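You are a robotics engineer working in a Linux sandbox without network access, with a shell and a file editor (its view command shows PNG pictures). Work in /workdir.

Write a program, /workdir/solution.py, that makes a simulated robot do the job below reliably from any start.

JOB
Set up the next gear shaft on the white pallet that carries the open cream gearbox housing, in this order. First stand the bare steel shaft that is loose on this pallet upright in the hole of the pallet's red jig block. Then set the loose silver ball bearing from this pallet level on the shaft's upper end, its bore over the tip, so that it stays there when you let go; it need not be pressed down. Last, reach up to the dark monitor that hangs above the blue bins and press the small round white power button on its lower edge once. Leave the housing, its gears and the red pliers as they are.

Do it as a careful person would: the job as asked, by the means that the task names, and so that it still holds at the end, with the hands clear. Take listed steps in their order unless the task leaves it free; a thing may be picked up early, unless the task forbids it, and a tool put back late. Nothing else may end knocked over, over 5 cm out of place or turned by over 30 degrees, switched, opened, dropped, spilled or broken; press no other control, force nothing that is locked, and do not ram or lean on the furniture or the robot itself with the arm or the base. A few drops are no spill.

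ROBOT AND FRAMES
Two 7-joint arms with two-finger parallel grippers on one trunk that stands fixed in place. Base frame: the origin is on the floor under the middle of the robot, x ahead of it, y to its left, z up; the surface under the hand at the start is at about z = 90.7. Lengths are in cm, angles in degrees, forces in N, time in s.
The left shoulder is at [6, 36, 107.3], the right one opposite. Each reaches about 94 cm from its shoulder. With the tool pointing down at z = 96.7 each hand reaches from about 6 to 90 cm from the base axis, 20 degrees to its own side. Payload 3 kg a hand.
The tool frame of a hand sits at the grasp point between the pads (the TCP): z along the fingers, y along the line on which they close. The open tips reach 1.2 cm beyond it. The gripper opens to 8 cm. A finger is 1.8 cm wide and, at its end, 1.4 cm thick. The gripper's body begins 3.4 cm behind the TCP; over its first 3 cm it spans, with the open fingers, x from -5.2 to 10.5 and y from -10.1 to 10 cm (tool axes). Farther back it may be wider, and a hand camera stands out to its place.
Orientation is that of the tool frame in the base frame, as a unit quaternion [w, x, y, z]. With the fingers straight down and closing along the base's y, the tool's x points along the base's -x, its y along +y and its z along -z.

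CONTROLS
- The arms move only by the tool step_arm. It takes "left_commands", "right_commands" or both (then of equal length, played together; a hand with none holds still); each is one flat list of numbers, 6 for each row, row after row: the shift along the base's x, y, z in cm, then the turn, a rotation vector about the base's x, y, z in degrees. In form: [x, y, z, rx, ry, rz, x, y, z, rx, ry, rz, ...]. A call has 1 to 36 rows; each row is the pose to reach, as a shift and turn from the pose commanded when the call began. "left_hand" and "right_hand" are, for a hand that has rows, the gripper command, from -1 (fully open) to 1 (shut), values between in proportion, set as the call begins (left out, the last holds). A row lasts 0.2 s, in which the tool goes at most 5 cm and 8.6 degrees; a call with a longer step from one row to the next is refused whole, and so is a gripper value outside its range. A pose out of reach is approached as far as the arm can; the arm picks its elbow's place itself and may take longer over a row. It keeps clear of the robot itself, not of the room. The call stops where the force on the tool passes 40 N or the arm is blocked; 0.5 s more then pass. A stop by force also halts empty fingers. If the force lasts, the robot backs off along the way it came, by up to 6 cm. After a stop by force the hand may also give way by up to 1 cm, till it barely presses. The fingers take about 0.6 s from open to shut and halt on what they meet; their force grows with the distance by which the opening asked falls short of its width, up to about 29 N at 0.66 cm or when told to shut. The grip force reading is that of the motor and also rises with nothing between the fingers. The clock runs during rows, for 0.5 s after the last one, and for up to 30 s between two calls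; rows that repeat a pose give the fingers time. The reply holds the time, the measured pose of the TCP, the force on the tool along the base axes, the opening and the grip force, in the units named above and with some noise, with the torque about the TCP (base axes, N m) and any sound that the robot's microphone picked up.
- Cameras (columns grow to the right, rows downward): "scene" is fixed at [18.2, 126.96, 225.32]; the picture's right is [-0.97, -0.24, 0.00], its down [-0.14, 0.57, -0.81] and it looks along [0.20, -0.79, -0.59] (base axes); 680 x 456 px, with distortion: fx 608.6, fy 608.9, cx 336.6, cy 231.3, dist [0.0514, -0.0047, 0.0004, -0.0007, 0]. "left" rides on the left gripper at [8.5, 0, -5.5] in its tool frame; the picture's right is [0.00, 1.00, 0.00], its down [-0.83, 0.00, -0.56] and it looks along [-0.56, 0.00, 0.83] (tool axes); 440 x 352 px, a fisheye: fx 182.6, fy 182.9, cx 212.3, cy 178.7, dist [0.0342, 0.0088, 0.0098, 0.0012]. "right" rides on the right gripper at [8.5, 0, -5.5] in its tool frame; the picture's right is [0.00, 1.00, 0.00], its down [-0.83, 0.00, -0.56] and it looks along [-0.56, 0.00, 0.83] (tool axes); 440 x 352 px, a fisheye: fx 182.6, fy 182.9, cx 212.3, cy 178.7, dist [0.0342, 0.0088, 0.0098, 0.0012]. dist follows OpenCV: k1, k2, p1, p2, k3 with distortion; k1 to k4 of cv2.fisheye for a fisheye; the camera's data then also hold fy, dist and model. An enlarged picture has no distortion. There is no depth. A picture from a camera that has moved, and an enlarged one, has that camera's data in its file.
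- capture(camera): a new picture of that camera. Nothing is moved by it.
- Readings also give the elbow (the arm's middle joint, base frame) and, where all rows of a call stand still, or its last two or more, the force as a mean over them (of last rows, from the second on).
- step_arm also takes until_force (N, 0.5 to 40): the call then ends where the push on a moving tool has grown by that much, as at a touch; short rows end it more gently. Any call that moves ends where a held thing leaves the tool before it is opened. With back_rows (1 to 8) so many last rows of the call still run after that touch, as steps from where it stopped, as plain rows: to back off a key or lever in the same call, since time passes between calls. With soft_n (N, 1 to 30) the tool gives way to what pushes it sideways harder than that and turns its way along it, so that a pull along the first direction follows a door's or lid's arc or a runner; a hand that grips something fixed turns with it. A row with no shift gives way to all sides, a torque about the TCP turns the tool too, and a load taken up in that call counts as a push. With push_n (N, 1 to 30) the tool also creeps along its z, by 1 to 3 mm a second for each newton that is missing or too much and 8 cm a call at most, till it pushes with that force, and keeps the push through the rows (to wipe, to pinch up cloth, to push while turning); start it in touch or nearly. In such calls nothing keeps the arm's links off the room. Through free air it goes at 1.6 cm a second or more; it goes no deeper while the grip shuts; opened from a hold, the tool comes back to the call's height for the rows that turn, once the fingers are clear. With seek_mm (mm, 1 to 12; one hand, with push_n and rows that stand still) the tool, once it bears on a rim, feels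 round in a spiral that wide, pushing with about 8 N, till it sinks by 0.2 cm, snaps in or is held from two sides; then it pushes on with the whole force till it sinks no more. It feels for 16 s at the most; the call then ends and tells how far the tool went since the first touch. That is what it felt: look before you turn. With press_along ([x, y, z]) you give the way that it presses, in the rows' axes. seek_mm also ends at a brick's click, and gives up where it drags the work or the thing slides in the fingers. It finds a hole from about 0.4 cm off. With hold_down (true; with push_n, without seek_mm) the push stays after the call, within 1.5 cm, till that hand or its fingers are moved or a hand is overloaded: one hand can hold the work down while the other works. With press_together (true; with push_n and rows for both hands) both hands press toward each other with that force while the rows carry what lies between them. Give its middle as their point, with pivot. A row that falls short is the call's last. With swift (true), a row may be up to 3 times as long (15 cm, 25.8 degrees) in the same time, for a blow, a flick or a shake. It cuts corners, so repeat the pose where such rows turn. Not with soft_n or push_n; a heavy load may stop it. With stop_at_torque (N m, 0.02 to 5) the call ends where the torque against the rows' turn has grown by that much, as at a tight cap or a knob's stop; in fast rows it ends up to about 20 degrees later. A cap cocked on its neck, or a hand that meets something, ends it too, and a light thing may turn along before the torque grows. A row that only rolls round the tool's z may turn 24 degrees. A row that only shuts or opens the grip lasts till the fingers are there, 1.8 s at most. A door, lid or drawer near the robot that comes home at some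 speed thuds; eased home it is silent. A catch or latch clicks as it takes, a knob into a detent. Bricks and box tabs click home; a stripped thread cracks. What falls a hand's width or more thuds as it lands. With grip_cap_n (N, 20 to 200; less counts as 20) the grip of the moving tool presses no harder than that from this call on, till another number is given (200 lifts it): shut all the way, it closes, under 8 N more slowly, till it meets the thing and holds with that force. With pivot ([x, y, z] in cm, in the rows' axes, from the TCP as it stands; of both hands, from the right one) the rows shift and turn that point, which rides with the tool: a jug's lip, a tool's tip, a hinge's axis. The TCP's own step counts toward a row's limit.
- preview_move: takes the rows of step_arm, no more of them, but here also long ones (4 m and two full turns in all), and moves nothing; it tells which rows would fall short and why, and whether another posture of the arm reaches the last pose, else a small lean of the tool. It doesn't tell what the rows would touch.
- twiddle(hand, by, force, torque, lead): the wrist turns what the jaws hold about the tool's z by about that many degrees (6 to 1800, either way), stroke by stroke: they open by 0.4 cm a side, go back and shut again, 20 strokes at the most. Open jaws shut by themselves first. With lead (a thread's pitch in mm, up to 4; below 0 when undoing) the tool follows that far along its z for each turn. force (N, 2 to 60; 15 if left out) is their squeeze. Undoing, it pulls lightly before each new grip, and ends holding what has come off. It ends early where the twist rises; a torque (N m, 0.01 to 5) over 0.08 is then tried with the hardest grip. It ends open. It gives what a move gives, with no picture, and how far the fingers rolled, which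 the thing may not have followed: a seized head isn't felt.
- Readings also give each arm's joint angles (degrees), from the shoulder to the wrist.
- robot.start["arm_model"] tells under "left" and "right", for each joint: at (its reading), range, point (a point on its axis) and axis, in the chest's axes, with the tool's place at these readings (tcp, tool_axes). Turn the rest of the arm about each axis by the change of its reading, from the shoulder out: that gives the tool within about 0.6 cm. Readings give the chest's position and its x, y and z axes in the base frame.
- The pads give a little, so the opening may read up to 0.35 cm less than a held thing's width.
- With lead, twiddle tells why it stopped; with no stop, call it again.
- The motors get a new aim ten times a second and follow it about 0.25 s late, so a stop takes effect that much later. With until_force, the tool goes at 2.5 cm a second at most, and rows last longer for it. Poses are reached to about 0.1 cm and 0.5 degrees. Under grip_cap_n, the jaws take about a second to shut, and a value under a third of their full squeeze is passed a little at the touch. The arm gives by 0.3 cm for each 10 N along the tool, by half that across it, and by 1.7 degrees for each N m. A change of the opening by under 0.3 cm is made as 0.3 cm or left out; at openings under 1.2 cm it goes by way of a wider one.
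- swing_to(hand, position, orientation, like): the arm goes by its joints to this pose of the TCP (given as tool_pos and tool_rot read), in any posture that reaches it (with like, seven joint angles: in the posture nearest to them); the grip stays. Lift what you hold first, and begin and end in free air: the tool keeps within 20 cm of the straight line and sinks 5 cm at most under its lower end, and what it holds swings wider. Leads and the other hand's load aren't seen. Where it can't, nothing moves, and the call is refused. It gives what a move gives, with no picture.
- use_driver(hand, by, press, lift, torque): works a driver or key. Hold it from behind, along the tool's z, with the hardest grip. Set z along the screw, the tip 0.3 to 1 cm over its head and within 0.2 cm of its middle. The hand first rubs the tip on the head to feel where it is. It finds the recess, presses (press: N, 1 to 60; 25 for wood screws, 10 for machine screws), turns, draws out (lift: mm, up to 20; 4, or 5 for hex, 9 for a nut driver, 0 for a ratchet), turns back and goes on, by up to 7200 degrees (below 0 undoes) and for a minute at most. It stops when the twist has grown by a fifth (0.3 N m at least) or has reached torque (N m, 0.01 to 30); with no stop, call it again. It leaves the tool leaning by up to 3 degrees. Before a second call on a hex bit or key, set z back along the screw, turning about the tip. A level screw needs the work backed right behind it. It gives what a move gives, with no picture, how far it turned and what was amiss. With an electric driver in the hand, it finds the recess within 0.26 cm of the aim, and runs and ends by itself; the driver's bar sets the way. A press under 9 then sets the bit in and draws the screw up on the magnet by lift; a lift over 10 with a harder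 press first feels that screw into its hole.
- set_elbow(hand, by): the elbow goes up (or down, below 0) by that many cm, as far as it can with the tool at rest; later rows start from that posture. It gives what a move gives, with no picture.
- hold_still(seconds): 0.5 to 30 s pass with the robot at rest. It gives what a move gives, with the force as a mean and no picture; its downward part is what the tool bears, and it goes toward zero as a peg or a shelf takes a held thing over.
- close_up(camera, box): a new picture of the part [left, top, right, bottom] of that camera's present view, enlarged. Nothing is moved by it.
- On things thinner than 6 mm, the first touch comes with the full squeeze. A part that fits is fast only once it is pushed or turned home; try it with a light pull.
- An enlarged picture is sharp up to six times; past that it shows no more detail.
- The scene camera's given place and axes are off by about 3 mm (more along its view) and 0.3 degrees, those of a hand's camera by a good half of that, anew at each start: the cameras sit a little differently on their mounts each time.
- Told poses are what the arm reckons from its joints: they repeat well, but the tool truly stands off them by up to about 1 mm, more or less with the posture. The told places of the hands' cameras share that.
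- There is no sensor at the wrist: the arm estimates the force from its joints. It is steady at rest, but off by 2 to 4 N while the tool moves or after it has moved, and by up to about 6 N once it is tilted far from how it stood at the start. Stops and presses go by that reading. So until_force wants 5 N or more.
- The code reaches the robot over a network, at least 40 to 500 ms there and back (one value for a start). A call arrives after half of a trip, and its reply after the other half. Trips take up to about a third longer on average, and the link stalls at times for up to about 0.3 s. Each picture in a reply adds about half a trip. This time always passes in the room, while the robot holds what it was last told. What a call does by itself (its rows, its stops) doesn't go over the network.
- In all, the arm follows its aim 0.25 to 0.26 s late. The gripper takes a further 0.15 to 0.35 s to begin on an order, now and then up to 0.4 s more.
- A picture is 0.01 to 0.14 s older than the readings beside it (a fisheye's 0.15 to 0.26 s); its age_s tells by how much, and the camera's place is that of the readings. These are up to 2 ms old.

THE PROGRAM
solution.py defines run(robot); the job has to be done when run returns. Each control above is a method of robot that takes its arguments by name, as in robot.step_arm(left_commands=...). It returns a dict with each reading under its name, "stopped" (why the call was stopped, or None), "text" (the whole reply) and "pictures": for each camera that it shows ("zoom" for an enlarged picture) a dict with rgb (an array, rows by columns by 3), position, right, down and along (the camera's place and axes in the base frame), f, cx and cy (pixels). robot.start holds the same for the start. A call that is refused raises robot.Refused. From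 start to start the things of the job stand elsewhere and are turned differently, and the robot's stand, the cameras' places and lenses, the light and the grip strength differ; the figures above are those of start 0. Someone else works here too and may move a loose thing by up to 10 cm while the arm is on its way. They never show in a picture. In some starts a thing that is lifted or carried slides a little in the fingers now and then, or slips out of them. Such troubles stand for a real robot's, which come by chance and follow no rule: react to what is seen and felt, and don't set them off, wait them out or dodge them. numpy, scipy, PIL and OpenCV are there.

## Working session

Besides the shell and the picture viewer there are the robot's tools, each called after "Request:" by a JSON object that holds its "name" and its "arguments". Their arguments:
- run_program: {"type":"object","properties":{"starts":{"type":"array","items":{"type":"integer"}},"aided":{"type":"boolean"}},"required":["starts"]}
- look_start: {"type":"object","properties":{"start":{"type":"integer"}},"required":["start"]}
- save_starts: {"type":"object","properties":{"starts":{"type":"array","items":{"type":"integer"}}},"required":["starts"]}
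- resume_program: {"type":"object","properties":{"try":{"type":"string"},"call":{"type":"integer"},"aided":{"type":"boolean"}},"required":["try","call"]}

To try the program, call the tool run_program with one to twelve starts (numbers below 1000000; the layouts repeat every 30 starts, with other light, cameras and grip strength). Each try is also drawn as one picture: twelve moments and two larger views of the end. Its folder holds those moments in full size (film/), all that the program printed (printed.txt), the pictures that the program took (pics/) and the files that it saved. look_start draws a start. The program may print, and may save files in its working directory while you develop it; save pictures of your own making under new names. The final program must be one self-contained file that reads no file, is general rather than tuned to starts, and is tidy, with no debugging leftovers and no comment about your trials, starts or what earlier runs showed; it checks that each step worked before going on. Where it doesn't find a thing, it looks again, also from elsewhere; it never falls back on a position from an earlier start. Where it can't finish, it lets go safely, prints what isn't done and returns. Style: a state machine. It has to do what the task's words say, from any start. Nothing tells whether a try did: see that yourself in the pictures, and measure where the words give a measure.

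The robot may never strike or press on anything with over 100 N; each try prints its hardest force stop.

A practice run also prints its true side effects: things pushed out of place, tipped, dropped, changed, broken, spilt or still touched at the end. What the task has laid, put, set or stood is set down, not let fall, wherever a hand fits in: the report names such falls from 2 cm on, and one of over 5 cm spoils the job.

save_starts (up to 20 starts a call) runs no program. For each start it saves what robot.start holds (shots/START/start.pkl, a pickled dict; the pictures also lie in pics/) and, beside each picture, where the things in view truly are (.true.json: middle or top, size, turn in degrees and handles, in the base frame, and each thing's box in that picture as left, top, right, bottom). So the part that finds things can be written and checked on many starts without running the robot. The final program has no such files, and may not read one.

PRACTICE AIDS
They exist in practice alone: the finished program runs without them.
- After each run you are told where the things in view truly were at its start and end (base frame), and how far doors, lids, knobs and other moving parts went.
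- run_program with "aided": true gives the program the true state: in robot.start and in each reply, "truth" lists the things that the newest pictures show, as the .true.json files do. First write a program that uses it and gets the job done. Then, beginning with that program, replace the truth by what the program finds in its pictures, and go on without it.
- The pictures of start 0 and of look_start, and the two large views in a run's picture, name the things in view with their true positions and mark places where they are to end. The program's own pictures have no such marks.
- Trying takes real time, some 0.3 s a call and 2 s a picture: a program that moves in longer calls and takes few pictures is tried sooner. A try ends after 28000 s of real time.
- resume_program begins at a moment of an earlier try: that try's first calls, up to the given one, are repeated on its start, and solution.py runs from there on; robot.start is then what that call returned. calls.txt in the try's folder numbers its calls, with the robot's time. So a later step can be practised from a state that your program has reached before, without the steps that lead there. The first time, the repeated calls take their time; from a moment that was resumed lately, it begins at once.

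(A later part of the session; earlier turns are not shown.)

```bash
cd /workdir && cat src/a_head.py src/b_models.py
```

```text
"""Stand the steel shaft in the red jig, set the bearing on its tip, press the monitor's power button.

Things are found by fitting edge models of the parts to enlarged hand-camera pictures.
Lengths are in cm, angles in degrees and forces in N; places are in the robot's base frame.
"""
import itertools
from collections import namedtuple
from enum import Enum

import cv2
import numpy as np
from scipy import ndimage
from scipy.spatial import cKDTree
from scipy.spatial.transform import Rotation

UP = np.array([0.0, 0.0, 1.0])

# The work station. These only tell where to look first; every place that is acted on is measured.
WORK_AREA = np.array([46.0, -1.0, 92.0])
MONITOR_FROM_PALLET = np.array([30.0, 0.0, 55.0])

# The parts. A profile lists radius and height.
SHAFT_PROFILE = [(0.69, 0.0), (0.69, 2.8), (0.965, 3.08), (0.965, 4.47), (1.375, 4.471), (1.445, 4.54), (1.445, 8.415),
                 (1.375, 8.485), (0.965, 8.486), (0.965, 9.86), (0.69, 10.22), (0.69, 10.72), (0.635, 10.78)]
SHAFT_LENGTH = 10.78
SHAFT_WIDTH = 2.89
SHAFT_SEAT = 9.89  # the height on the shaft at which the bearing comes to rest
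BEARING_PROFILE = [(1.0, 1.34), (1.06, 1.4), (1.31, 1.4), (1.36, 1.31), (1.97, 1.3), (2.05, 1.4), (2.26, 1.4), (2.35, 1.31)]
BEARING_WIDTH = 4.7
BEARING_HEIGHT = 1.4
JIG_SIZE = (9.3, 8.2, 3.7)
HOLE_RADIUS = 0.84
HOLE_DEPTH = 2.9
PALLET_SIZE = (38.2, 35.0)
PALLET_CHAMFER = 3.6
HOUSING_HEIGHT = 7.8
BUTTON_RADIUS = 0.58


# ---------------------------------------------------------------- geometry

Pose = namedtuple("Pose", "origin axes")  # the columns of axes are the thing's own x, y and z


def unit(v):
    return v / np.linalg.norm(v, axis=-1, keepdims=True)


def turn(axis, angle):
    return Rotation.from_euler(axis, angle, degrees=True).as_matrix()


def azimuth(v):
    return float(np.degrees(np.arctan2(v[1], v[0])))


def angle_between(a, b):
    return float(np.degrees(np.arccos(np.clip(unit(a) @ unit(b), -1, 1))))


def angle_off(a, b):
    """The angle of the turn that takes one pose's axes into another's."""
    return float(np.degrees(Rotation.from_matrix(a.axes @ b.axes.T).magnitude()))


def flat_distance(a, b):
    return float(np.linalg.norm((a - b)[:2]))


def upright(origin, yaw=0.0):
    return Pose(np.array(origin, float), turn("z", yaw))


def to_world(pose, points):
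    return np.asarray(points, float) @ pose.axes.T + pose.origin


def to_local(pose, points):
    return (np.asarray(points, float) - pose.origin) @ pose.axes


def along(pose, height):
    """The point at this height on a thing's own axis."""
    return pose.origin + height * pose.axes[:, 2]


def lean(pose):
    return angle_between(pose.axes[:, 2], UP)


def aligning(start, end):
    """The smallest rotation that takes one direction into another."""
    return Rotation.from_rotvec(unit(np.cross(start, end) + 1e-12) * np.radians(angle_between(start, end))).as_matrix()


def meeting_point(starts, directions):
    """The point nearest to all of these lines, and how far the farthest passes from it."""
    across = np.eye(3) - directions[:, :, None] * directions[:, None, :]
    point = np.linalg.solve(across.sum(0), np.einsum("nij,nj->i", across, starts))
    return point, np.linalg.norm(np.cross(point - starts, directions), axis=1).max()


def shifted(pose, shift):
    return Pose(pose.origin + shift, pose.axes)


def compose(outer, inner):
    return Pose(to_world(outer, inner.origin), outer.axes @ inner.axes)


def relative(outer, pose):
    return Pose(to_local(outer, pose.origin), outer.axes.T @ pose.axes)


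# ---------------------------------------------------------------- edge models
# A model gives, for an eye placed in the thing's own frame, rows of [point, direction] on its visible edges.

EDGE_SPACING = 0.15


def segment(start, end, spacing=EDGE_SPACING):
    start, end = np.array(start, float), np.array(end, float)
    count = max(1, int(np.linalg.norm(end - start) / spacing))
    points = start + np.outer((np.arange(count) + 0.5) / count, end - start)
    return np.hstack([points, np.tile(unit(end - start), (count, 1))])


def polygon(corners, height, spacing=EDGE_SPACING):
    corners = [(x, y, height) for x, y in corners]
    return np.vstack([segment(a, b, spacing) for a, b in zip(corners, corners[1:] + corners[:1])])


def circle(radius, height, spacing=EDGE_SPACING):
    angles = np.linspace(0, 2 * np.pi, int(2 * np.pi * radius / spacing), endpoint=False)
    cos, sin, zero = np.cos(angles), np.sin(angles), np.zeros_like(angles)
    return np.column_stack([radius * cos, radius * sin, zero + height, -sin, cos, zero])


def flanks(radius, low, high, eye):
    """The two outlines of a cylinder."""
    spread = np.arccos(min(1.0, radius / max(np.hypot(eye[0], eye[1]), 1e-6)))
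    angles = np.arctan2(eye[1], eye[0]) + np.array([-spread, spread])
    feet = radius * np.column_stack([np.cos(angles), np.sin(angles)])
    return np.vstack([segment([*foot, low], [*foot, high]) for foot in feet])


def unhidden(edges, eye, solid):
    """The edges whose line of sight does not pass through the solid, which is a test of radius and height."""
    steps = np.geomspace(0.04, 12.0, 32)[:, None, None]
    probes = edges[:, :3] + steps * unit(eye - edges[:, :3])
    return edges[~solid(np.hypot(probes[..., 0], probes[..., 1]), probes[..., 2]).any(axis=0)]


SHAFT_RIMS = np.vstack([circle(radius, height) for radius, height in SHAFT_PROFILE])
BEARING_RIMS = np.vstack([circle(radius, height, 0.2) for radius, height in BEARING_PROFILE + [(2.35, 0.09)]])


def shaft_edges(eye):
    """The shaft; its origin is the middle of its foot."""
    radii, heights = zip(*SHAFT_PROFILE)
    sides = [flanks(radius, low, high, eye)
             for (radius, low), (next_radius, high) in zip(SHAFT_PROFILE, SHAFT_PROFILE[1:]) if radius == next_radius]
    return unhidden(np.vstack([SHAFT_RIMS, *sides]), eye,
                    lambda radius, height: radius < np.interp(height, heights, radii, left=0, right=0) - 0.005)


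def seated_shaft_edges(eye):
    """What shows of the shaft while its foot is in the jig."""
    edges = shaft_edges(eye)
    return edges[edges[:, 2] > HOLE_DEPTH]


def bearing_edges(eye):
    """The bearing; its origin is the middle of its lower face."""
    radii, heights = zip(*BEARING_PROFILE)
    edges = np.vstack([BEARING_RIMS, flanks(BEARING_WIDTH / 2, 0.09, BEARING_HEIGHT - 0.09, eye)])
    return unhidden(edges, eye, lambda radius, height: (height > 0.1) & (radius < radii[-1] - 0.005)
                    & (height < np.interp(radius, radii, heights, left=0) - 0.01))


JIG_OUTLINE = polygon(np.array([(1, 1), (-1, 1), (-1, -1), (1, -1)]) * JIG_SIZE[:2] / 2, -0.08, 0.3)
JIG_HOLE = circle(HOLE_RADIUS, -0.05, 0.08)


def jig_edges(eye):
    """The jig's top; its origin is the middle of the hole's mouth."""
    return np.vstack([JIG_OUTLINE, JIG_HOLE])


def filled_jig_edges(eye):
    """The jig's top while the shaft hides its hole."""
    return JIG_OUTLINE


HOUSING_EDGES = np.vstack([
    polygon([(4.3, -10.5), (5.3, -8.5), (6.7, -8.5), (6.7, 4.8), (5.3, 4.8), (5.3, 9.3), (4.6, 10.5), (3.4, 11.05),
             (-3.4, 11.05), (-4.6, 10.5), (-5.3, 9.3), (-5.3, 4.8), (-6.7, 4.8), (-6.7, -8.5), (-5.3, -8.5),
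             (-4.3, -10.5), (-3.2, -11.05), (3.2, -11.05)], 0, 0.5),
    polygon([(3, -8.4), (3, 8.3), (-3, 8.3), (-3, -8.4)], 0, 0.5),
    *[segment([side * 6.7, y + offset, 0], [side * 9.1, y + offset, 0], 0.3)
      for side, y in ((1, -5.3), (-1, 1.3)) for offset in (-0.7, 0.7)]])


def housing_edges(eye):
    """The housing's rim and the two shaft ends that stick out of it; its origin is the middle of the rim."""
    return HOUSING_EDGES


def pallet_edges(eye):
    """The pallet's top; its origin is the middle of it."""
    x, y = np.array(PALLET_SIZE) / 2
    half = [(x, PALLET_CHAMFER - y), (x, y - PALLET_CHAMFER), (x - PALLET_CHAMFER, y), (PALLET_CHAMFER - x, y)]
    return polygon(half + [(-a, -b) for a, b in half], 0, 0.6)


BUTTON_RIM = circle(BUTTON_RADIUS, -0.02, 0.05)
BEZEL_LINES = np.vstack([segment([-4, y, z], [4, y, z], 0.25) for y, z in ((0.95, -0.2), (-0.85, -0.35))])
FACING_ROBOT = np.array([[0.0, 0.0, -1.0], [-1.0, 0.0, 0.0], [0.0, 1.0, 0.0]])


def button_edges(eye):
    """The power button on the monitor's lower bezel; its origin is the middle of its face, and its z points out."""
    return np.vstack([BUTTON_RIM, BEZEL_LINES])
```

```bash
cd /workdir && cat src/c_vision.py
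```

```text
# ---------------------------------------------------------------- pictures and model fitting

class View:
    """An enlarged hand-camera picture. The mount is the camera's shift and turn off its told pose."""

    def __init__(self, picture, mount):
        self.rgb = np.asarray(picture["rgb"], np.float32)
        self.smooth = cv2.GaussianBlur(self.rgb, (0, 0), 0.8)
        self.focal = float(picture["f"])
        self.centre = np.array([picture["cx"], picture["cy"]], float)
        self.told = camera_pose(picture)
        self.remount(mount)

    def remount(self, mount):
        self.camera = compose(self.told, Pose(mount[:3], Rotation.from_rotvec(mount[3:]).as_matrix()))

    def project(self, points):
        local = to_local(self.camera, points)
        return self.centre + self.focal * local[..., :2] / np.maximum(local[..., 2:], 1.0)

    def shows(self, pixels, border=2):
        return ((pixels >= border) & (pixels < np.array(self.rgb.shape[1::-1]) - border)).all(axis=-1)

    def pixels_per_cm(self, point):
        return self.focal / max(to_local(self.camera, point)[2], 1.0)

    def plan(self, centre, reach, step):
        """The level plane round the centre as seen from above; rows run along x, columns along y."""
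        places = centre + square_grid(reach, step)
        return sample(self.smooth, self.project(places), cv2.BORDER_CONSTANT), places

    def edges(self, model, pose):
        """The points of the model's edges, their pixels and the edges' normals there."""
        edges = model(to_local(pose, self.camera.origin))
        points = to_world(pose, edges[:, :3])
        pixels = self.project(points)
        tangents = self.project(points + 0.01 * edges[:, 3:] @ pose.axes.T) - pixels
        return points, pixels, unit(np.column_stack([-tangents[:, 1], tangents[:, 0]]) + 1e-9)

    def grain(self, blur):
        """For each pixel the doubled angle of its edge, as a vector whose length saturates with the contrast."""
        gx, gy = (cv2.Sobel(self.smooth, cv2.CV_32F, *order, scale=1 / 8) for order in ((1, 0), (0, 1)))
        tensor = np.dstack([(gx * gx - gy * gy).mean(2), (2 * gx * gy).mean(2), (gx * gx + gy * gy).mean(2)])
        tensor = cv2.GaussianBlur(tensor, (0, 0), max(0.8, blur))
        return tensor[..., :2] / (tensor[..., 2:] + 3 * np.percentile(tensor[..., 2], 30) + 2.0)

    def edge_strength(self, pixels, normals, offsets):
        """From 0 to 1, how clearly an edge crosses each normal at each of the evenly spaced offsets."""
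        tangents = np.column_stack([normals[:, 1], -normals[:, 0]])
        lines = pixels[:, None] + offsets[:, None] * normals[:, None]
        colours = np.mean([sample(self.smooth, lines + side * tangents[:, None]) for side in (-3, -1.5, 0, 1.5, 3)], 0)
        spacing = offsets[1] - offsets[0]
        slope = np.sqrt((np.gradient(colours, spacing, axis=1) ** 2).mean(2))
        crest = np.maximum(slope - ndimage.gaussian_filter1d(slope, 2.0 / spacing, axis=1), 0)
        peaks = crest / (ndimage.maximum_filter1d(crest, int(3 / spacing) | 1, axis=1) + 1e-6)
        return self.shows(pixels)[:, None] * peaks ** 2 * crest ** 2 / (crest ** 2 + 0.5)


def camera_pose(picture):
    return Pose(np.array(picture["position"], float), np.column_stack([picture[k] for k in ("right", "down", "along")]))


def square_grid(reach, step):
    count = np.ceil(reach / step - 1e-6)
    ticks = np.arange(-count, count + 1) * step
    return np.stack(np.meshgrid(ticks, ticks, [0.0], indexing="ij"), axis=-1)[:, :, 0]


def sample(image, pixels, border=cv2.BORDER_REPLICATE):
    return cv2.remap(image, pixels.astype(np.float32), None, cv2.INTER_LINEAR, borderMode=border)


def scan(view, model, plane, reach, orientations, step=0.2):
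    """Poses on a square of the plane's x and y at which the model's edges agree with the picture, best first."""
    grain = view.grain(0.35 * step * view.pixels_per_cm(plane.origin))
    half = min(reach, 12 * step)
    shifts = square_grid(half, step).reshape(-1, 3) @ plane.axes.T
    found = []
    for tile in to_world(plane, square_grid(reach - half, 2 * half).reshape(-1, 3)):
        for axes in orientations:
            points, pixels, normals = view.edges(model, Pose(tile, axes))
            if not view.shows(pixels).any():
                continue
            pick = slice(None, None, 1 + len(points) // 160)
            nx, ny = normals[pick].T
            seen = sample(grain, view.project(shifts[:, None] + points[pick]), cv2.BORDER_CONSTANT)
            score = (seen[..., 0] * (nx * nx - ny * ny) + seen[..., 1] * 2 * nx * ny).mean(1)
            found.append((score.max(), Pose(tile + shifts[score.argmax()], axes)))
    return [pose for _, pose in sorted(found, key=lambda entry: -entry[0])]


Fit = namedtuple("Fit", "pose support mount")
Freedom = namedtuple("Freedom", "shift rise tilt spin")  # how far a fit may take a pose from its guess

ON_PALLET = Freedom(1.0, 0.1, 0.3, 3.0)
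STANDING = Freedom(1.0, 0.3, 3.0, 3.0)
FREE = Freedom(1.0, 1.0, 15.0, 15.0)
MOUNT_FREEDOM = np.array([0.25] * 3 + [np.radians(0.25)] * 3)


def fit(views, model, guess, freedom, slack=0.3, mount=None):
    """Pulls the model's edges onto those of the pictures, from up to about the slack away.

    With a mount given, the camera's mount is fitted too. The support is the share of the model that lies on edges.
    """
    spread = np.array([freedom.shift] * 2 + [freedom.rise] + list(np.radians([freedom.tilt] * 2 + [freedom.spin])))
    stiffness = np.concatenate([spread, MOUNT_FREEDOM if mount is not None else np.full(6, 1e-6)]) ** -2.0
    pose, drift = guess, np.concatenate([np.zeros(6), np.zeros(6) if mount is None else mount])
    for share in (1.0, 0.6, 0.35, 0.2, 0.1, 0.0, 0.0):
        terms = [edge_terms(view, model, pose, share * slack) for view in views]
        change = np.zeros(12)
        for _ in range(5):
            matrix, pull = np.diag(stiffness), -stiffness * drift
            for jacobian, offsets, strength, width in terms:
                near = strength * np.exp(-0.5 * ((offsets - (jacobian @ change)[:, None]) / width) ** 2)
                mass = near.sum(1) * (offsets[1] - offsets[0])
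                target = near @ offsets / (near.sum(1) + 1e-9)
                weight = mass / (mass + 0.15) / (2.0 * width) ** 2
                matrix = matrix + jacobian.T @ (jacobian * weight[:, None])
                pull = pull + jacobian.T @ (weight * target)
            change = np.linalg.solve(matrix, pull)
        drift += change
        pose = Pose(pose.origin + change[:3], Rotation.from_rotvec(change[3:6]).as_matrix() @ pose.axes)
        if mount is not None:
            mount = drift[6:].copy()
            for view in views:
                view.remount(mount)
    return Fit(pose, float(np.mean([support(view, model, pose) for view in views])), mount)


def edge_terms(view, model, pose, slack):
    """How each edge point moves along its normal with the pose and the mount, and the edges that lie near it."""
    points, pixels, normals = view.edges(model, pose)
    width = max(1.2, slack * view.pixels_per_cm(points.mean(0)))
    offsets = np.arange(-2.5 * width - 3, 2.5 * width + 3.01, 0.5 if width < 4 else 1.0)
    local = np.maximum(to_local(view.camera, points), [-np.inf, -np.inf, 1.0])
    gain = np.column_stack([normals, -(normals * local[:, :2]).sum(1) / local[:, 2]]) * view.focal / local[:, 2:]
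    world_gain = gain @ view.camera.axes.T
    jacobian = np.hstack([world_gain, np.cross(points - pose.origin, world_gain), -gain, np.cross(gain, local)])
    return jacobian, offsets, view.edge_strength(pixels, normals, offsets), width


def support(view, model, pose):
    points, pixels, normals = view.edges(model, pose)
    tolerance = max(0.7, 0.04 * view.pixels_per_cm(points.mean(0)))
    offsets = np.arange(-8, 8.01, 0.5)
    return float(view.edge_strength(pixels, normals, offsets)[:, np.abs(offsets) <= tolerance].max(1).mean())


def best_fit(views, model, guesses, freedom, slack=0.3):
    fits = [fit(views, model, guess, freedom, slack) for guess in guesses]
    return max(fits, key=lambda found: found.support, default=Fit(None, 0.0, None))


def colour_patches(view, centre, reach, test, thickness):
    """Middle and yaw of the long side of each patch of a colour on the level plane round the centre, largest first."""
    step = 0.25
    image, places = view.plan(centre, reach, step)
    kernel = np.ones((int(thickness / step),) * 2, np.uint8)
    mask = cv2.morphologyEx(test(*np.moveaxis(image, 2, 0)).astype(np.uint8), cv2.MORPH_CLOSE, np.ones((3, 3), np.uint8))
    labels, count = ndimage.label(cv2.morphologyEx(mask, cv2.MORPH_OPEN, kernel))
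    patches = []
    for points in sorted((places[labels == label + 1] for label in range(count)), key=len, reverse=True)[:4]:
        middle, sides, yaw = cv2.minAreaRect(points[:, :2].astype(np.float32))
        patches.append((np.append(middle, centre[2]), yaw + (90 if sides[1] > sides[0] else 0)))
    return patches


def is_teal(red, green, blue):
    return (green > 1.4 * red + 8) & (blue > 1.2 * red) & (green > 0.7 * blue)


def is_red(red, green, blue):
    return (red > 1.35 * green + 10) & (red > 1.2 * blue + 10)


def yawed(*yaws):
    return [turn("z", yaw) for yaw in yaws]


def spot_housing(view):
    """The open housing, told from other gearboxes by the row of teal gears that shows inside its rim."""
    guesses = [guess for middle, yaw in colour_patches(view, WORK_AREA + (HOUSING_HEIGHT + 2) * UP, 40, is_teal, 1.2)
               for guess in scan(view, housing_edges, upright(middle - 2 * UP), 3.5,
                                 yawed(*[yaw + side + off for side in (90, 270) for off in (-3, 0, 3)]), 0.3)[:3]]
    return best_fit([view], housing_edges, guesses, STANDING)


def spot_pallet(view, housing):
    yaw = (azimuth(housing.axes[:, 0]) + 90) % 180 - 90
    guesses = scan(view, pallet_edges, upright(housing.origin - HOUSING_HEIGHT * UP), 14, yawed(yaw), 0.3)
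    return best_fit([view], pallet_edges, guesses[:3], STANDING)


def spot_jig(view, pallet, model):
    guesses = [guess for middle, yaw in colour_patches(view, along(pallet, JIG_SIZE[2]), 24, is_red, 2.5)
               for guess in scan(view, model, upright(middle), 2.4,
                                 yawed(*[yaw + side + off for side in (0, 90) for off in range(-12, 13, 3)]))[:3]]
    return best_fit([view], model, [guess for guess in guesses if on_pallet(pallet, guess.origin)], ON_PALLET)


def spot_button(view, expected):
    orientations = [axes @ FACING_ROBOT for axes in yawed(-24, -12, 0, 12, 24)]
    guesses = scan(view, button_edges, Pose(expected, FACING_ROBOT), 16, orientations, 0.12)
    return best_fit([view], button_edges, guesses[:8], FREE, 0.2)


def screen_brightness(view, button):
    """The median brightness of the screen just above the button."""
    patch = to_world(button, square_grid(3.5, 0.25) + [0, 6, -0.3])
    return float(np.median(sample(view.smooth, view.project(patch))))


def clutter_round(view, pallet, place, radius):
    """Points of the pallet, beyond this radius from the place, where the picture shows something other than bare top."""
    step = 0.1
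    image, places = view.plan(np.append(place[:2], pallet.origin[2] + 0.5), radius + 4.0, step)
    contrast = cv2.morphologyEx(image, cv2.MORPH_GRADIENT, np.ones((3, 3), np.uint8)).max(2)
    outside = np.linalg.norm((places - place)[..., :2], axis=-1) > radius
    labels, _ = ndimage.label((contrast > 24) & outside & on_pallet(pallet, places, 0.6) & view.shows(view.project(places), 6))
    large = [label + 1 for label, (rows, columns) in enumerate(ndimage.find_objects(labels))
             if np.hypot(rows.stop - rows.start, columns.stop - columns.start) * step > 1.6]
    return places[np.isin(labels, large)]


def on_pallet(pallet, points, border=0.0):
    return (np.abs(to_local(pallet, points)[..., :2]) < np.array(PALLET_SIZE) / 2 - border).all(axis=-1)
```

```bash
cd /workdir && cat src/d_hand.py src/e_clear.py
```

```text
# ---------------------------------------------------------------- the arms

TOOL_DOWN = np.diag([-1.0, 1.0, -1.0])
FINGER_TIP = 1.2  # how far the fingers reach beyond the TCP
FULL_OPENING = 8.0
FULL_STRETCH = 70.0  # from the shoulder to the wrist
WRIST_RANGE = 145.0  # the yaw that the wrist gives to either side of its middle
TOUCH = 7.0


class Setback(Exception):
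    """A step did not work out; the text says how."""


def tool_pose(position, yaw=0.0, pitch=0.0):
    """Fingers down with the camera looking along the yaw; the pitch raises the fingers in that direction."""
    return Pose(np.array(position, float), turn("z", yaw) @ turn("y", -pitch) @ TOOL_DOWN)


class Hand:
    """One arm with its gripper and its camera."""

    def __init__(self, robot, side):
        self.robot, self.side = robot, side
        self.outward = 1.0 if side == "left" else -1.0
        self.shoulder = np.array(robot.start["chest position"]) + [6.0, 36.0 * self.outward, 0.0]
        self.rest = tool_pose(self.shoulder + [38.0, 2.0 * self.outward, 14.0])
        self.note(robot.start)
        self.aim = self.pose  # the pose that the arm was last told; it rests a hair off it
        self.lens = robot.start["pictures"][side]
        self.camera = relative(self.pose, camera_pose(self.lens))
        self.mount = np.zeros(6)
        self.calibrated = False

    def note(self, reply):
        w, x, y, z = reply[self.side + "_tool_rot"]
        self.pose = Pose(np.array(reply[self.side + "_tool_pos"], float), Rotation.from_quat([x, y, z, w]).as_matrix())
        self.opening = reply[self.side + "_opening"]
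        self.stopped = reply["stopped"]
        self.said = reply["text"]

    def stretch(self, pose):
        """How far the wrist has to be from the shoulder for this pose."""
        x, y, z = to_local(pose, self.shoulder)
        return float(np.hypot(np.hypot(x, y) - 8.8, z + 21.0))

    def middle_yaw(self, point):
        """The yaw at which the wrist is in the middle of its range when the tool is at this point."""
        return azimuth(point - self.shoulder) - 45.0 * self.outward

    def yaw_and_tilt(self, pose):
        _, _, z, w = Rotation.from_matrix(pose.axes @ TOOL_DOWN.T).as_quat()
        middle = self.middle_yaw(pose.origin)
        yaw = middle + (2 * np.degrees(np.arctan2(z, w)) - middle + 180) % 360 - 180
        return yaw, Rotation.from_matrix(turn("z", -yaw) @ pose.axes @ TOOL_DOWN.T).as_rotvec()

    def twist(self, pose):
        """How far this pose turns the wrist from its middle."""
        return abs(self.yaw_and_tilt(pose)[0] - self.middle_yaw(pose.origin))

    def reaches(self, pose):
        return self.stretch(pose) <= FULL_STRETCH and self.twist(pose) <= WRIST_RANGE

    def route(self, start, goal, stride):
        """Poses from start to goal, a row apart, that turn the wrist the way its range allows."""
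        (yaw, tilt), (last_yaw, last_tilt) = self.yaw_and_tilt(start), self.yaw_and_tilt(goal)
        swing = abs(last_yaw - yaw) + np.degrees(np.linalg.norm(last_tilt - tilt))
        count = int(np.ceil(max(np.linalg.norm(goal.origin - start.origin) / stride, swing / 7.0, 1e-3)))
        return [Pose(start.origin + share * (goal.origin - start.origin),
                     turn("z", yaw + share * (last_yaw - yaw))
                     @ Rotation.from_rotvec(tilt + share * (last_tilt - tilt)).as_matrix() @ TOOL_DOWN)
                for share in np.arange(1, count + 1) / count]

    def step(self, poses, **options):
        turns = Rotation.from_matrix([pose.axes @ self.aim.axes.T for pose in poses]).as_rotvec(degrees=True)
        rows = np.hstack([[pose.origin - self.aim.origin for pose in poses], turns])
        self.note(self.robot.step_arm(**{self.side + "_commands": rows.ravel().tolist()}, **options))
        goal, now = poses[-1], self.pose
        self.aim = Pose(np.where(np.abs(goal.origin - now.origin) < 0.14, goal.origin, now.origin),
                        goal.axes if angle_off(goal, now) < 0.8 else now.axes)

    def miss(self, pose):
        """How far the tool is from a pose; three degrees count as a centimetre."""
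        return max(np.linalg.norm(pose.origin - self.pose.origin), angle_off(pose, self.pose) / 3)

    def follow(self, poses, **options):
        """Goes through the poses and comes to rest at the last."""
        poses = poses + poses[-1:] * 2
        for first in range(0, len(poses), 24):
            leg = poses[first:first + 24]
            self.step(leg, **options)
            if self.stopped or self.miss(leg[-1]) > 0.5:
                raise Setback(f"the {self.side} hand fell short: {self.stopped or 'out of reach'}")

    def move(self, goal, stride=4.0, **options):
        self.follow(self.route(self.aim, goal, stride), **options)

    def creep(self, goal):
        """A slow move close to things, which stops at a touch."""
        self.move(goal, 0.5, until_force=TOUCH)

    def feel_towards(self, goal):
        """Moves slowly until the tool or its load touches something, at most to the goal."""
        stride = max(0.25, np.linalg.norm(goal.origin - self.aim.origin) / 20)
        self.step(self.route(self.aim, goal, stride) + [goal] * 2, until_force=TOUCH)

    def set_opening(self, opening):
        self.step([self.aim] * 7, **{self.side + "_hand": 1.0 - 2.0 * opening / FULL_OPENING})

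    def viewpoint(self, target, yaw, distance, slant, pitch=0.0):
        """A pose in reach from which the camera sees the target at this distance and slant from the vertical."""
        axes = tool_pose(target, yaw, pitch).axes
        pose = Pose(target + distance * (turn("z", yaw) @ turn("y", -slant) @ UP) - axes @ self.camera.origin, axes)
        while self.stretch(pose) > FULL_STRETCH - 1.0:
            pose = shifted(pose, 0.5 * unit((self.shoulder - pose.origin) * [1, 1, 0]))
        return pose

    def look(self, target, radius):
        """An enlarged picture of the ball of this radius round the target."""
        x, y, z = sight = to_local(compose(self.pose, self.camera), target)
        off_axis = min(np.arctan2(np.hypot(x, y), z), 1.3)
        distorted = off_axis * (1 + np.dot(self.lens["dist"], off_axis ** np.array([2, 4, 6, 8])))
        middle = np.array([self.lens["cx"], self.lens["cy"]]) + self.lens["f"] * distorted * unit(sight[:2] + 1e-9)
        half = int(np.clip(self.lens["f"] * np.arctan2(radius, np.linalg.norm(sight)), 30, 115))
        left, top = np.clip(middle - half, 0, np.array(self.lens["rgb"].shape[1::-1]) - 2 * half).astype(int).tolist()
        reply = self.robot.close_up(camera=self.side, box=[left, top, left + 2 * half, top + 2 * half])
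        return View(reply["pictures"]["zoom"], self.mount)


# ---------------------------------------------------------------- keeping clear
# A block is the lowest and the highest corner of a box in a thing's own frame.

HAND_BLOCKS = [([-2, -10.1, -5], [2, 10.1, -3.4]), ([-3.1, -10.1, -11], [3.1, 10.1, -5]),  # body
               ([-5.2, -2, -8], [-2.9, 2, -4.3]), ([7.3, -1.6, -7.7], [10.7, 1.6, -4.6]),  # fittings and camera
               ([3, -0.6, -10], [7.3, 0.6, -6.5])]
WRIST_BLOCKS = [([-4.5, -4.5, -17], [4.5, 4.5, -11]), ([-7, -7, -28], [7, 7, -17])]
HOUSING_BLOCKS = [([-5.5, -11.1, -7.8], [5.5, 11.1, 0]), ([-6.7, -8.5, -4], [6.7, 4.8, 0]),  # case
                  ([-5.1, -7.7, 0], [5.1, 3.7, 2.4]), ([-1.5, -3.4, 0], [1.5, 6, 4.7]),  # bearings and gears
                  ([6.7, -6.1, -0.8], [9.1, -4.5, 0.8]), ([-9.1, 0.5, -0.8], [-6.7, 2.1, 0.8])]  # shaft ends
STATION_BLOCKS = [([19.3, -90, -9], [40, 90, 1.4]), ([-25, -90, -9], [-19.3, 90, 1.4]),  # rails, in the pallet's frame
                  ([35, -90, -9], [60, 90, 90]), ([22, -30, 52], [40, 27, 90])]  # shelves and monitor
JIG_BLOCKS = [([-JIG_SIZE[0] / 2, -JIG_SIZE[1] / 2, -JIG_SIZE[2]], [JIG_SIZE[0] / 2, JIG_SIZE[1] / 2, 0])]
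SHAFT_BLOCKS = [([-0.7, -0.7, 0], [0.7, 0.7, SHAFT_LENGTH]), ([-1.4, -1.4, 4.4], [1.4, 1.4, 8.5])]
BEARING_BLOCKS = [([-2.3, -2.3, 0], [2.3, 2.3, BEARING_HEIGHT])]


def skin(blocks, spacing):
    """Points all over the faces of the blocks."""
    points = []
    for low, high in blocks:
        ticks = [np.linspace(a, b, 1 + int(np.ceil((b - a) / spacing))) for a, b in zip(low, high)]
        grid = np.stack(np.meshgrid(*ticks), axis=-1).reshape(-1, 3)
        points.append(grid[(np.isclose(grid, low) | np.isclose(grid, high)).any(axis=1)])
    return np.vstack(points)


HAND_SKIN = np.vstack([skin(HAND_BLOCKS, 1.3), skin(WRIST_BLOCKS, 3.0)])


def finger_skin(opening):
    finger = skin([([-0.9, 0, -1], [0.9, 1.4, FINGER_TIP]), ([-1.05, 0.6, -3.4], [1.05, 2.6, -1.6])], 0.6) + [0, opening / 2, 0]
    return np.vstack([finger, finger * [1, -1, 1]])


def clearance(points, obstacles):
    """The smallest gap between the points and the obstacles, which are poses with their blocks; below 0 inside."""
    gap = np.inf
    for pose, blocks in obstacles:
        local = to_local(pose, points)
        for low, high in blocks:
            beyond = np.maximum(low - local, local - high)
            gap = min(gap, (np.linalg.norm(np.maximum(beyond, 0), axis=1) + np.minimum(beyond.max(axis=1), 0)).min())
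    return gap
```

```bash
cd /workdir && cat src/f_job.py
```

```text
# ---------------------------------------------------------------- the job

class Part(namedtuple("Part", "name edges placed_edges blocks width length grips slant base_edges seat mouth hover")):
    """A thing to be placed.

    grips: pitches of the tool against the part, each with the TCP's height on it, in order of preference
    slant: the slant from which it is best looked at
    seat:  its height in the end, in the frame of its base, which is the thing it is put in or on
    mouth: how far above the seat it may first touch the base
    hover: how far above the seat it leaves the base in view
    """

    def middle(self, pose):
        return along(pose, self.length / 2)


SHAFT = Part("shaft", shaft_edges, seated_shaft_edges, SHAFT_BLOCKS, SHAFT_WIDTH, SHAFT_LENGTH,
             grips=[(0, 7.9), (-20, 7.7), (20, 7.7), (45, 6.9), (-65, 6.9)], slant=27,
             base_edges=jig_edges, seat=-HOLE_DEPTH, mouth=HOLE_DEPTH, hover=HOLE_DEPTH + 3.0)
BEARING = Part("bearing", bearing_edges, bearing_edges, BEARING_BLOCKS, BEARING_WIDTH, BEARING_HEIGHT,
               grips=[(0, 1.2), (-20, 1.2), (20, 1.2), (-35, 1.2), (35, 1.2)], slant=12,
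               base_edges=seated_shaft_edges, seat=SHAFT_SEAT, mouth=SHAFT_LENGTH - SHAFT_SEAT, hover=4.6)

STEPS = ["stand the shaft in the jig", "set the bearing on the shaft", "press the monitor's power button"]
SURE = 0.6  # the support from which a fit to close pictures is trusted
LIKELY = 0.45  # the same for a wide picture
GRIP_PLAY = 1.6  # how much wider than the part the fingers are opened
PRESS_DIRECTION = (0.57, 0.21, 0.79)  # in the left tool's axes; a single corner on the button does not let it rattle
PRESS_OPENING = 0.0
PRESS_STEP = 0.15
MAX_SETBACKS = 7  # for each step


class State(Enum):
    SURVEY = "survey"
    FIND_PART = "find_part"
    PICK_PART = "pick_part"
    PLACE_PART = "place_part"
    CHECK_PART = "check_part"
    FIND_BUTTON = "find_button"
    CHECK_SCREEN = "check_screen"
    PRESS_BUTTON = "press_button"
    RECOVER = "recover"
    GIVE_UP = "give_up"
    PARK = "park"
    END = None


class Job:
    """The state machine. Each state is a method that returns the next state or raises a Setback."""

    def __init__(self, robot):
        self.robot = robot
        self.hands = [Hand(robot, "right"), Hand(robot, "left")]
        self.hand = self.hands[0]
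        self.steps_done = 0
        self.setbacks = 0
        self.pallet = self.housing = self.jig = self.button = None
        self.places = {}  # the pose of each part that has been seen and is not in the hand, by name
        self.clutter = np.zeros((0, 3))
        self.load = None  # the pose of the held part in the tool's frame
        self.taken_from = None
        self.dark_screen = None  # the screen's brightness before the press

    def run(self):
        state = State.SURVEY
        while state is not State.END:
            try:
                state = getattr(self, state.value)()
            except (Setback, self.robot.Refused) as trouble:
                self.note_setback(trouble)
                state = {State.GIVE_UP: State.PARK, State.PARK: State.END}.get(state, State.RECOVER)
            if self.setbacks > MAX_SETBACKS and state not in (State.PARK, State.END):
                state = State.GIVE_UP
        for step in STEPS[self.steps_done:]:
            print("Not done:", step)

    def note_setback(self, trouble):
        print(f"Setback: {trouble}.")
        self.setbacks += 1

    @property
    def part(self):
        return (SHAFT, BEARING, None, None)[self.steps_done]

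    @property
    def base(self):
        return self.jig if self.part is SHAFT else self.places[SHAFT.name]

    # ------------------------------------------------------------ states

    def survey(self):
        """Finds the pallet by its housing, and the jig on it."""
        for hand in self.hands:
            hand.move(hand.rest)
        for back, aside in ((0, 0), (0, -14), (0, 14), (6, 0)):
            self.hand.move(tool_pose(WORK_AREA + [-back, aside, 34], pitch=-10))
            view = self.hand.look(WORK_AREA + [0, aside, 0], 30)
            housing = spot_housing(view)
            if housing.support < LIKELY:
                continue
            pallet = spot_pallet(view, housing.pose)
            if pallet.support < LIKELY:
                continue
            self.housing, self.pallet = (upright(pose.origin, azimuth(pose.axes[:, 0])) for pose in (housing.pose, pallet.pose))
            self.find_jig(view)
            self.calibrate()
            return State.FIND_PART
        raise Setback("the pallet with the open housing is not in sight")

    def find_part(self):
        """Searches wide pictures for the loose part, and measures it from close by."""
        part = self.part
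        self.places.pop(part.name, None)
        for view in self.overviews():
            spotted = self.spot_part(view)
            if spotted.support < LIKELY:
                continue
            self.take_hand_for(tool_pose(along(spotted.pose, part.length)), tool_pose(along(self.base, part.seat + 8)))
            if self.examine(part.edges, spotted.pose):
                return State.PICK_PART
        raise Setback(f"the {part.name} is not in sight")

    def pick_part(self):
        part, hand = self.part, self.hand
        grasp = self.plan_grasp()
        hand.set_opening(part.width + GRIP_PLAY)
        self.travel(shifted(grasp, 6.5 * UP))
        self.confirm_part_unmoved()
        hand.feel_towards(grasp)
        if hand.miss(grasp) > 0.5:
            raise Setback(f"the fingers met something on their way to the {part.name}")
        self.confirm_part_unmoved()
        hand.set_opening(0.0)
        if abs(hand.opening - part.width) > 0.45:
            hand.set_opening(part.width + GRIP_PLAY)
            raise Setback(f"the fingers did not close on the {part.name}")
        self.taken_from = self.places.pop(part.name)
        self.load = relative(hand.pose, self.taken_from)
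        return State.PLACE_PART

    def place_part(self):
        """Lines the part up over its base, lowers it until it bears, and lets go once it is seen to be home."""
        part, hand = self.part, self.hand
        self.line_up()
        home = self.plan_placing()
        hand.creep(shifted(home, (part.mouth + 0.5) * UP))
        hand.feel_towards(shifted(home, -0.4 * UP))
        held = self.measure_load(hand.look(along(compose(hand.pose, self.load), part.length * 0.7), 6))
        if held.origin[2] - along(self.base, part.seat)[2] > 0.3:
            hand.move(shifted(home, part.hover * UP), 1.0)
            raise Setback(f"the {part.name} stopped short of its seat")
        self.let_go()
        return State.CHECK_PART

    def check_part(self):
        """Looks whether the part stands where it belongs with the hand away."""
        part = self.part
        seat = upright(along(self.base, part.seat))
        if not self.examine(part.placed_edges, seat):
            self.note_setback(f"the {part.name} is not on its seat")
            return State.FIND_PART
        pose = self.places[part.name]
        if lean(pose) > 5 or flat_distance(pose.origin, seat.origin) > 0.35 or abs(pose.origin[2] - seat.origin[2]) > 0.45:
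            self.note_setback(f"the {part.name} does not sit right")
            return State.PICK_PART
        self.steps_done, self.setbacks, self.taken_from = self.steps_done + 1, 0, None
        return State.FIND_PART if self.part else State.FIND_BUTTON

    def find_button(self):
        """Searches the monitor's lower edge for the button, and measures it from several sides."""
        expected = self.pallet.origin + MONITOR_FROM_PALLET
        self.take_hand_for(tool_pose(expected, pitch=100))
        hand = self.hand
        self.travel(self.ready_pose())
        for yaw, aside in ((0, 0), (-15, 0), (15, 0), (0, 14), (0, -14)):
            target = expected + [0, aside, 0]
            hand.move(hand.viewpoint(target, yaw, 33, 120, 90))
            spotted = spot_button(hand.look(target, 15), target)
            if spotted.support >= SURE and self.measure_button(spotted.pose):
                return State.CHECK_SCREEN
        raise Setback("the power button is not in sight")

    def check_screen(self):
        """The screen lights up when the press has taken."""
        self.hand.move(self.facing_button(9.0))
        brightness = screen_brightness(self.hand.look(to_world(self.button, [0, 5, 0]), 9), self.button)
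        if self.dark_screen is None:
            self.dark_screen = brightness
        elif brightness > 1.5 * self.dark_screen + 25:
            self.steps_done += 1
            return State.PARK
        else:
            self.note_setback("the screen is still dark")
        return State.PRESS_BUTTON

    def press_button(self):
        """Pushes the button with the corner of one finger tip and backs off in the same move."""
        hand = self.hand
        hand.set_opening(PRESS_OPENING)
        hand.move(self.poking_button(3.0), 1.5)
        hand.creep(self.poking_button(0.6))
        push = [self.poking_button(gap) for gap in np.arange(0.6, -0.9, -PRESS_STEP)]
        hand.step(push + [self.poking_button(gap) for gap in (0.6, 2.1)], until_force=TOUCH, back_rows=2)
        return State.CHECK_SCREEN

    def recover(self):
        """Picks the job up again after a setback."""
        if self.jig is None or not self.hands[0].calibrated:
            return State.SURVEY
        if self.part is None:
            self.leave_monitor()
            return State.FIND_BUTTON
        if self.load is not None and self.holds():
            return State.PLACE_PART
        self.load = None
        return State.FIND_PART if self.taken_from is None else State.CHECK_PART

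    def give_up(self):
        """Puts a held part back where it was taken from."""
        if self.load is not None and self.holds():
            spot = compose(self.taken_from, relative(self.load, upright([0, 0, 0])))
            self.travel(shifted(spot, 2.5 * UP))
            self.hand.feel_towards(shifted(spot, -0.5 * UP))
            self.let_go()
        return State.PARK

    def park(self):
        self.leave_monitor()
        self.rest_hand()
        return State.END

    # ------------------------------------------------------------ looking

    def overviews(self):
        """Wide pictures of the pallet, each from another side."""
        for ahead, twist in ((6, 0), (6, 90), (6, -90), (-6, 0), (12, 0)):
            hand, target = self.hand, to_world(self.pallet, [ahead, 0, 0])
            self.travel(hand.viewpoint(target, hand.middle_yaw(target) + twist, 30, 12))
            yield hand.look(target, 21)

    def jig_model(self):
        return filled_jig_edges if self.steps_done else jig_edges

    def find_jig(self, view):
        for view in itertools.chain([view], self.overviews()):
            found = spot_jig(view, self.pallet, self.jig_model())
            if found.support >= SURE:
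                self.move_jig(found.pose)
                return
        raise Setback("the jig is not in sight")

    def move_jig(self, pose):
        self.jig = upright(pose.origin, azimuth(pose.axes[:, 0]))
        if self.steps_done:
            self.places[SHAFT.name] = shifted(self.jig, SHAFT.seat * UP)

    def calibrate(self):
        """Finds how the camera sits on the hand, from the jig as seen with the hand turned and pitched both ways."""
        hand, model = self.hand, self.jig_model()
        for _ in range(3):
            views, middle = [], hand.middle_yaw(self.jig.origin)
            for twist, pitch in ((-90, 0), (0, 30), (0, -25), (90, 0)):
                self.travel(hand.viewpoint(self.jig.origin, middle - twist * hand.outward, 22, 15 + 0.7 * pitch, pitch))
                views.append(hand.look(self.jig.origin, 9))
            found = fit(views, model, self.jig, Freedom(1.0, 0.5, 0.2, 3.0), 0.6, hand.mount)
            if min(support(view, model, found.pose) for view in views) >= SURE:
                hand.mount, hand.calibrated = found.mount, True
                rise = found.pose.origin[2] - JIG_SIZE[2] - self.pallet.origin[2]
                self.pallet = shifted(self.pallet, rise * UP)
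                self.housing = shifted(self.housing, (self.pallet.origin[2] + HOUSING_HEIGHT - self.housing.origin[2]) * UP)
                self.move_jig(found.pose)
                return
            self.find_jig(next(self.overviews()))
        raise Setback("the camera cannot be calibrated on the jig")

    def spot_part(self, view):
        """The likeliest place of the loose part in a wide picture."""
        part = self.part
        guesses = [guess for guess in scan(view, part.edges, self.pallet, 19, yawed(0))
                   if on_pallet(self.pallet, guess.origin, -1.0)
                   and clearance([along(guess, 0.7)], self.obstacles()) > 0.3]
        return best_fit([view], part.edges, guesses[:8], ON_PALLET, 0.2)

    def examine(self, model, guess):
        """Measures the part from two sides, notes its place, and tells whether it was there."""
        part, hand, views = self.part, self.hand, []
        target = part.middle(guess)
        middle = hand.middle_yaw(target)
        first = np.clip(hand.yaw_and_tilt(hand.pose)[0], middle - 120, middle + 120)
        for yaw in (first, first + (90 if first < middle else -90)):
            self.travel(hand.viewpoint(target, yaw, min(22, self.pallet.origin[2] + 27 - target[2]), part.slant))
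            views.append(hand.look(target, 7.5))
        nearby = scan(views[-1], model, upright(guess.origin), 1.2, [guess.axes], 0.1)
        found = best_fit(views, model, [guess] + nearby[:1], FREE)
        if min(support(view, model, found.pose) for view in views) < LIKELY or found.support < SURE:
            return False
        self.places[part.name] = found.pose
        if part is BEARING:
            self.clutter = np.vstack([clutter_round(view, self.pallet, part.middle(found.pose), 2.9) for view in views])
        return True

    def measure_button(self, guess):
        """Finds the button where the lines of sight from three sides meet, and tells whether it was there."""
        hand, eyes, sights = self.hand, [], []
        for yaw, distance, slant in ((-12, 26, 118), (25, 20, 118), (5, 17, 135)):
            hand.move(hand.viewpoint(guess.origin, -yaw * hand.outward, distance, slant, 95))
            view = hand.look(guess.origin, 6)
            nearby = scan(view, button_edges, guess, 2.4, [guess.axes], 0.1)
            seen = best_fit([view], button_edges, [guess] + nearby[:1], Freedom(1.0, 1.0, 3.0, 3.0), 0.2)
            if seen.support < SURE:
                return False
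            eyes.append(view.camera.origin)
            sights.append(unit(seen.pose.origin - view.camera.origin))
            guess = seen.pose
        middle, spread = meeting_point(np.array(eyes), np.array(sights))
        if spread > 0.3:
            return False
        self.button = Pose(middle, guess.axes)
        return True

    def confirm_part_unmoved(self):
        part, pose = self.part, self.places[self.part.name]
        seen = fit([self.hand.look(part.middle(pose), 6.5)], part.placed_edges, pose, STANDING, 0.15)
        if seen.support < SURE or flat_distance(part.middle(seen.pose), part.middle(pose)) > 0.35:
            raise Setback(f"the {part.name} is no longer where it was seen")

    def measure_load(self, view):
        """Finds the held part in a picture, even if it has slid or swung between the pads, and returns its pose."""
        part, tool = self.part, self.hand.pose
        if not self.holds():
            raise Setback(f"the {part.name} has left the fingers")
        expected = compose(tool, self.load)
        found = fit([view], part.placed_edges, expected, FREE, 0.15)
        if found.support < 0.75:
            guesses = [expected]
            for angle in range(-48, 49, 6):
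                swung = compose(Pose(tool.origin, tool.axes @ turn("y", angle)), self.load)
                guesses += scan(view, part.placed_edges, Pose(swung.origin, tool.axes @ turn("x", 90)), 1.8, [swung.axes], 0.15)
            found = best_fit([view], part.placed_edges, guesses, FREE, 0.2)
        if found.support < SURE:
            raise Setback(f"the {part.name} cannot be made out between the fingers")
        self.load = relative(tool, found.pose)
        return found.pose

    # ------------------------------------------------------------ moving

    def holds(self):
        return self.hand.opening > 1.0

    def obstacles(self, without=None):
        things = [(self.pallet, STATION_BLOCKS), (self.housing, HOUSING_BLOCKS), (self.jig, JIG_BLOCKS)]
        things += [(self.places.get(part.name), part.blocks) for part in (SHAFT, BEARING) if part is not without]
        return [(pose, blocks) for pose, blocks in things if pose is not None]

    def travel(self, goal):
        """Goes to the goal straight, or else over the lowest level at which hand and load stay clear."""
        hand, obstacles = self.hand, self.obstacles()
        points, stride = np.vstack([HAND_SKIN, finger_skin(hand.opening)]), 4.0
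        if self.load is not None:
            points, stride = np.vstack([points, to_world(self.load, skin(self.part.blocks, 1.0))]), 2.0

        def is_clear(start, end):
            swept = np.vstack([to_world(pose, points) for pose in [start] + hand.route(start, end, 2.0)])
            return clearance(swept, obstacles) > 1.3 and swept[:, 2].min() > self.pallet.origin[2] + 2.5

        if is_clear(hand.aim, goal):
            return hand.move(goal, stride)
        low, high = sorted([hand.aim.origin[2], goal.origin[2]])
        for level in np.concatenate([np.linspace(high, low, 4), high + np.arange(1, 20)]):
            start, end = (shifted(pose, (level - pose.origin[2]) * UP) for pose in (hand.aim, goal))
            if is_clear(start, end):
                return hand.follow(hand.route(hand.aim, start, 1.5) + [start] + hand.route(start, end, stride)
                                   + [end] + hand.route(end, goal, 1.5))
        raise Setback("there is no clear way")

    def ready_pose(self):
        """Over the pallet, and far enough back for the wrist to rise past the monitor."""
        return tool_pose(self.pallet.origin + [0, 8 * self.hand.outward, 25])

    def rest_hand(self):
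        if self.pallet is not None and self.hand.miss(self.hand.rest) > 2:
            self.travel(self.ready_pose())
        self.hand.move(self.hand.rest)

    def take_hand_for(self, *poses):
        """Changes hands if the one at work would have to stretch for these poses and the other less so."""
        def stretch(hand):
            return max(hand.stretch(pose) for pose in poses)

        other = min(self.hands, key=stretch)
        if other is not self.hand and stretch(self.hand) > FULL_STRETCH - 5:
            self.rest_hand()
            self.hand = other
            other.move(self.ready_pose())
        if not self.hand.calibrated:
            self.calibrate()

    def plan_grasp(self):
        """The tool's pose on the part that leaves the most room, with no more pitch than is needed."""
        part, hand, pose = self.part, self.hand, self.places[self.part.name]
        fingers, obstacles, floor = finger_skin(part.width + GRIP_PLAY), self.obstacles(part), self.pallet.origin[2]
        clutter = cKDTree(self.clutter[:, :2])
        best_merit, best = -np.inf, None
        for pitch, height in part.grips:
            for spin in range(0, 360, 5):
                grasp = compose(pose, tool_pose(height * UP, spin, pitch))
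                lift = max(0.0, floor + 0.25 - to_world(grasp, fingers)[:, 2].min())
                grasp = shifted(grasp, lift * UP)
                tips, body = to_world(grasp, fingers), to_world(grasp, HAND_SKIN)
                if lift > 0.65 or body[:, 2].min() < floor + 0.6 or not hand.reaches(shifted(grasp, 6.5 * UP)):
                    continue
                room = clearance(np.vstack([points + rise * UP for points in (tips, body) for rise in (0, 3)]), obstacles)
                low = tips[tips[:, 2] < floor + 1.6]
                if len(low) and clutter.n:
                    room = min(room, clutter.query(low[:, :2])[0].min())
                merit = min(room, 1.5) - abs(pitch) / 30 - hand.twist(grasp) / 1000
                if room > 0.15 and merit > best_merit:
                    best_merit, best = merit, grasp
            if best_merit > 0.7:
                break
        if best is None:
            raise Setback(f"there is no room to grasp the {part.name}")
        return best

    def plan_placing(self):
        """The tool's pose that has the held part upright on its seat, turned as little as leaves room."""
        part, hand = self.part, self.hand
        points = np.vstack([HAND_SKIN, finger_skin(part.width + GRIP_PLAY)])
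        obstacles = self.obstacles(SHAFT)
        level = aligning(hand.pose.axes @ self.load.axes[:, 2], UP) @ hand.pose.axes
        for needed in (1.5, 0.4):
            for spin in sorted(range(-180, 180, 10), key=abs):
                axes = turn("z", spin) @ level
                home = Pose(along(self.base, part.seat) - axes @ self.load.origin, axes)
                if hand.reaches(shifted(home, part.hover * UP)) and clearance(to_world(home, points), obstacles) > needed:
                    return home
        raise Setback(f"there is no room to set the {part.name} down")

    def line_up(self):
        """Hovers over the base until one picture shows both it and the held part where they are thought to be."""
        part, hand = self.part, self.hand
        for _ in range(5):
            self.travel(shifted(self.plan_placing(), part.hover * UP))
            mouth = along(self.base, part.seat + part.mouth)
            view = hand.look((mouth + hand.pose.origin) / 2 + (1.5 if part is SHAFT else -1.0) * UP, 8)
            held = self.measure_load(view)
            base = fit([view], part.base_edges, self.base, ON_PALLET if part is SHAFT else Freedom(1.0, 0.1, 1.0, 1.0), 0.25)
            if base.support < LIKELY:
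                self.find_jig(view)
                continue
            if part is SHAFT:
                self.move_jig(base.pose)
            else:
                self.places[SHAFT.name] = base.pose
            if lean(held) < 2 and flat_distance(held.origin, along(self.base, part.seat)) < 0.5:
                return
        raise Setback(f"the {part.name} cannot be lined up")

    def let_go(self):
        part, hand = self.part, self.hand
        hand.set_opening(part.width + GRIP_PLAY)
        self.places[part.name], self.load = compose(hand.pose, self.load), None
        hand.move(shifted(hand.aim, 6.5 * UP), 1.0)

    def facing_button(self, gap):
        """The tool's pose square to the button with this gap before the finger tips and the camera below."""
        x, y, z = self.button.axes.T
        return Pose(along(self.button, gap + FINGER_TIP), np.column_stack([-y, -x, -z]))

    def poking_button(self, gap):
        """The tool's pose, slanted up and inward, that has a finger tip's lower corner this far before the button."""
        mirror = [1, self.hand.outward, 1]
        axes = self.facing_button(gap).axes @ aligning(np.multiply(PRESS_DIRECTION, mirror), UP)
        corner = np.multiply([0.85, 1.35 + PRESS_OPENING / 2, FINGER_TIP], mirror)
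        return Pose(along(self.button, gap) - axes @ corner, axes)

    def leave_monitor(self):
        hand = self.hand
        if self.part is None and angle_between(hand.pose.axes[:, 2], -UP) > 60:
            hand.move(shifted(hand.aim, -6 * hand.aim.axes[:, 2]), 2.0)
            hand.move(tool_pose(self.ready_pose().origin + [4, 0, 18], pitch=80))
            hand.move(self.ready_pose())


def run(robot):
    Job(robot).run()
```

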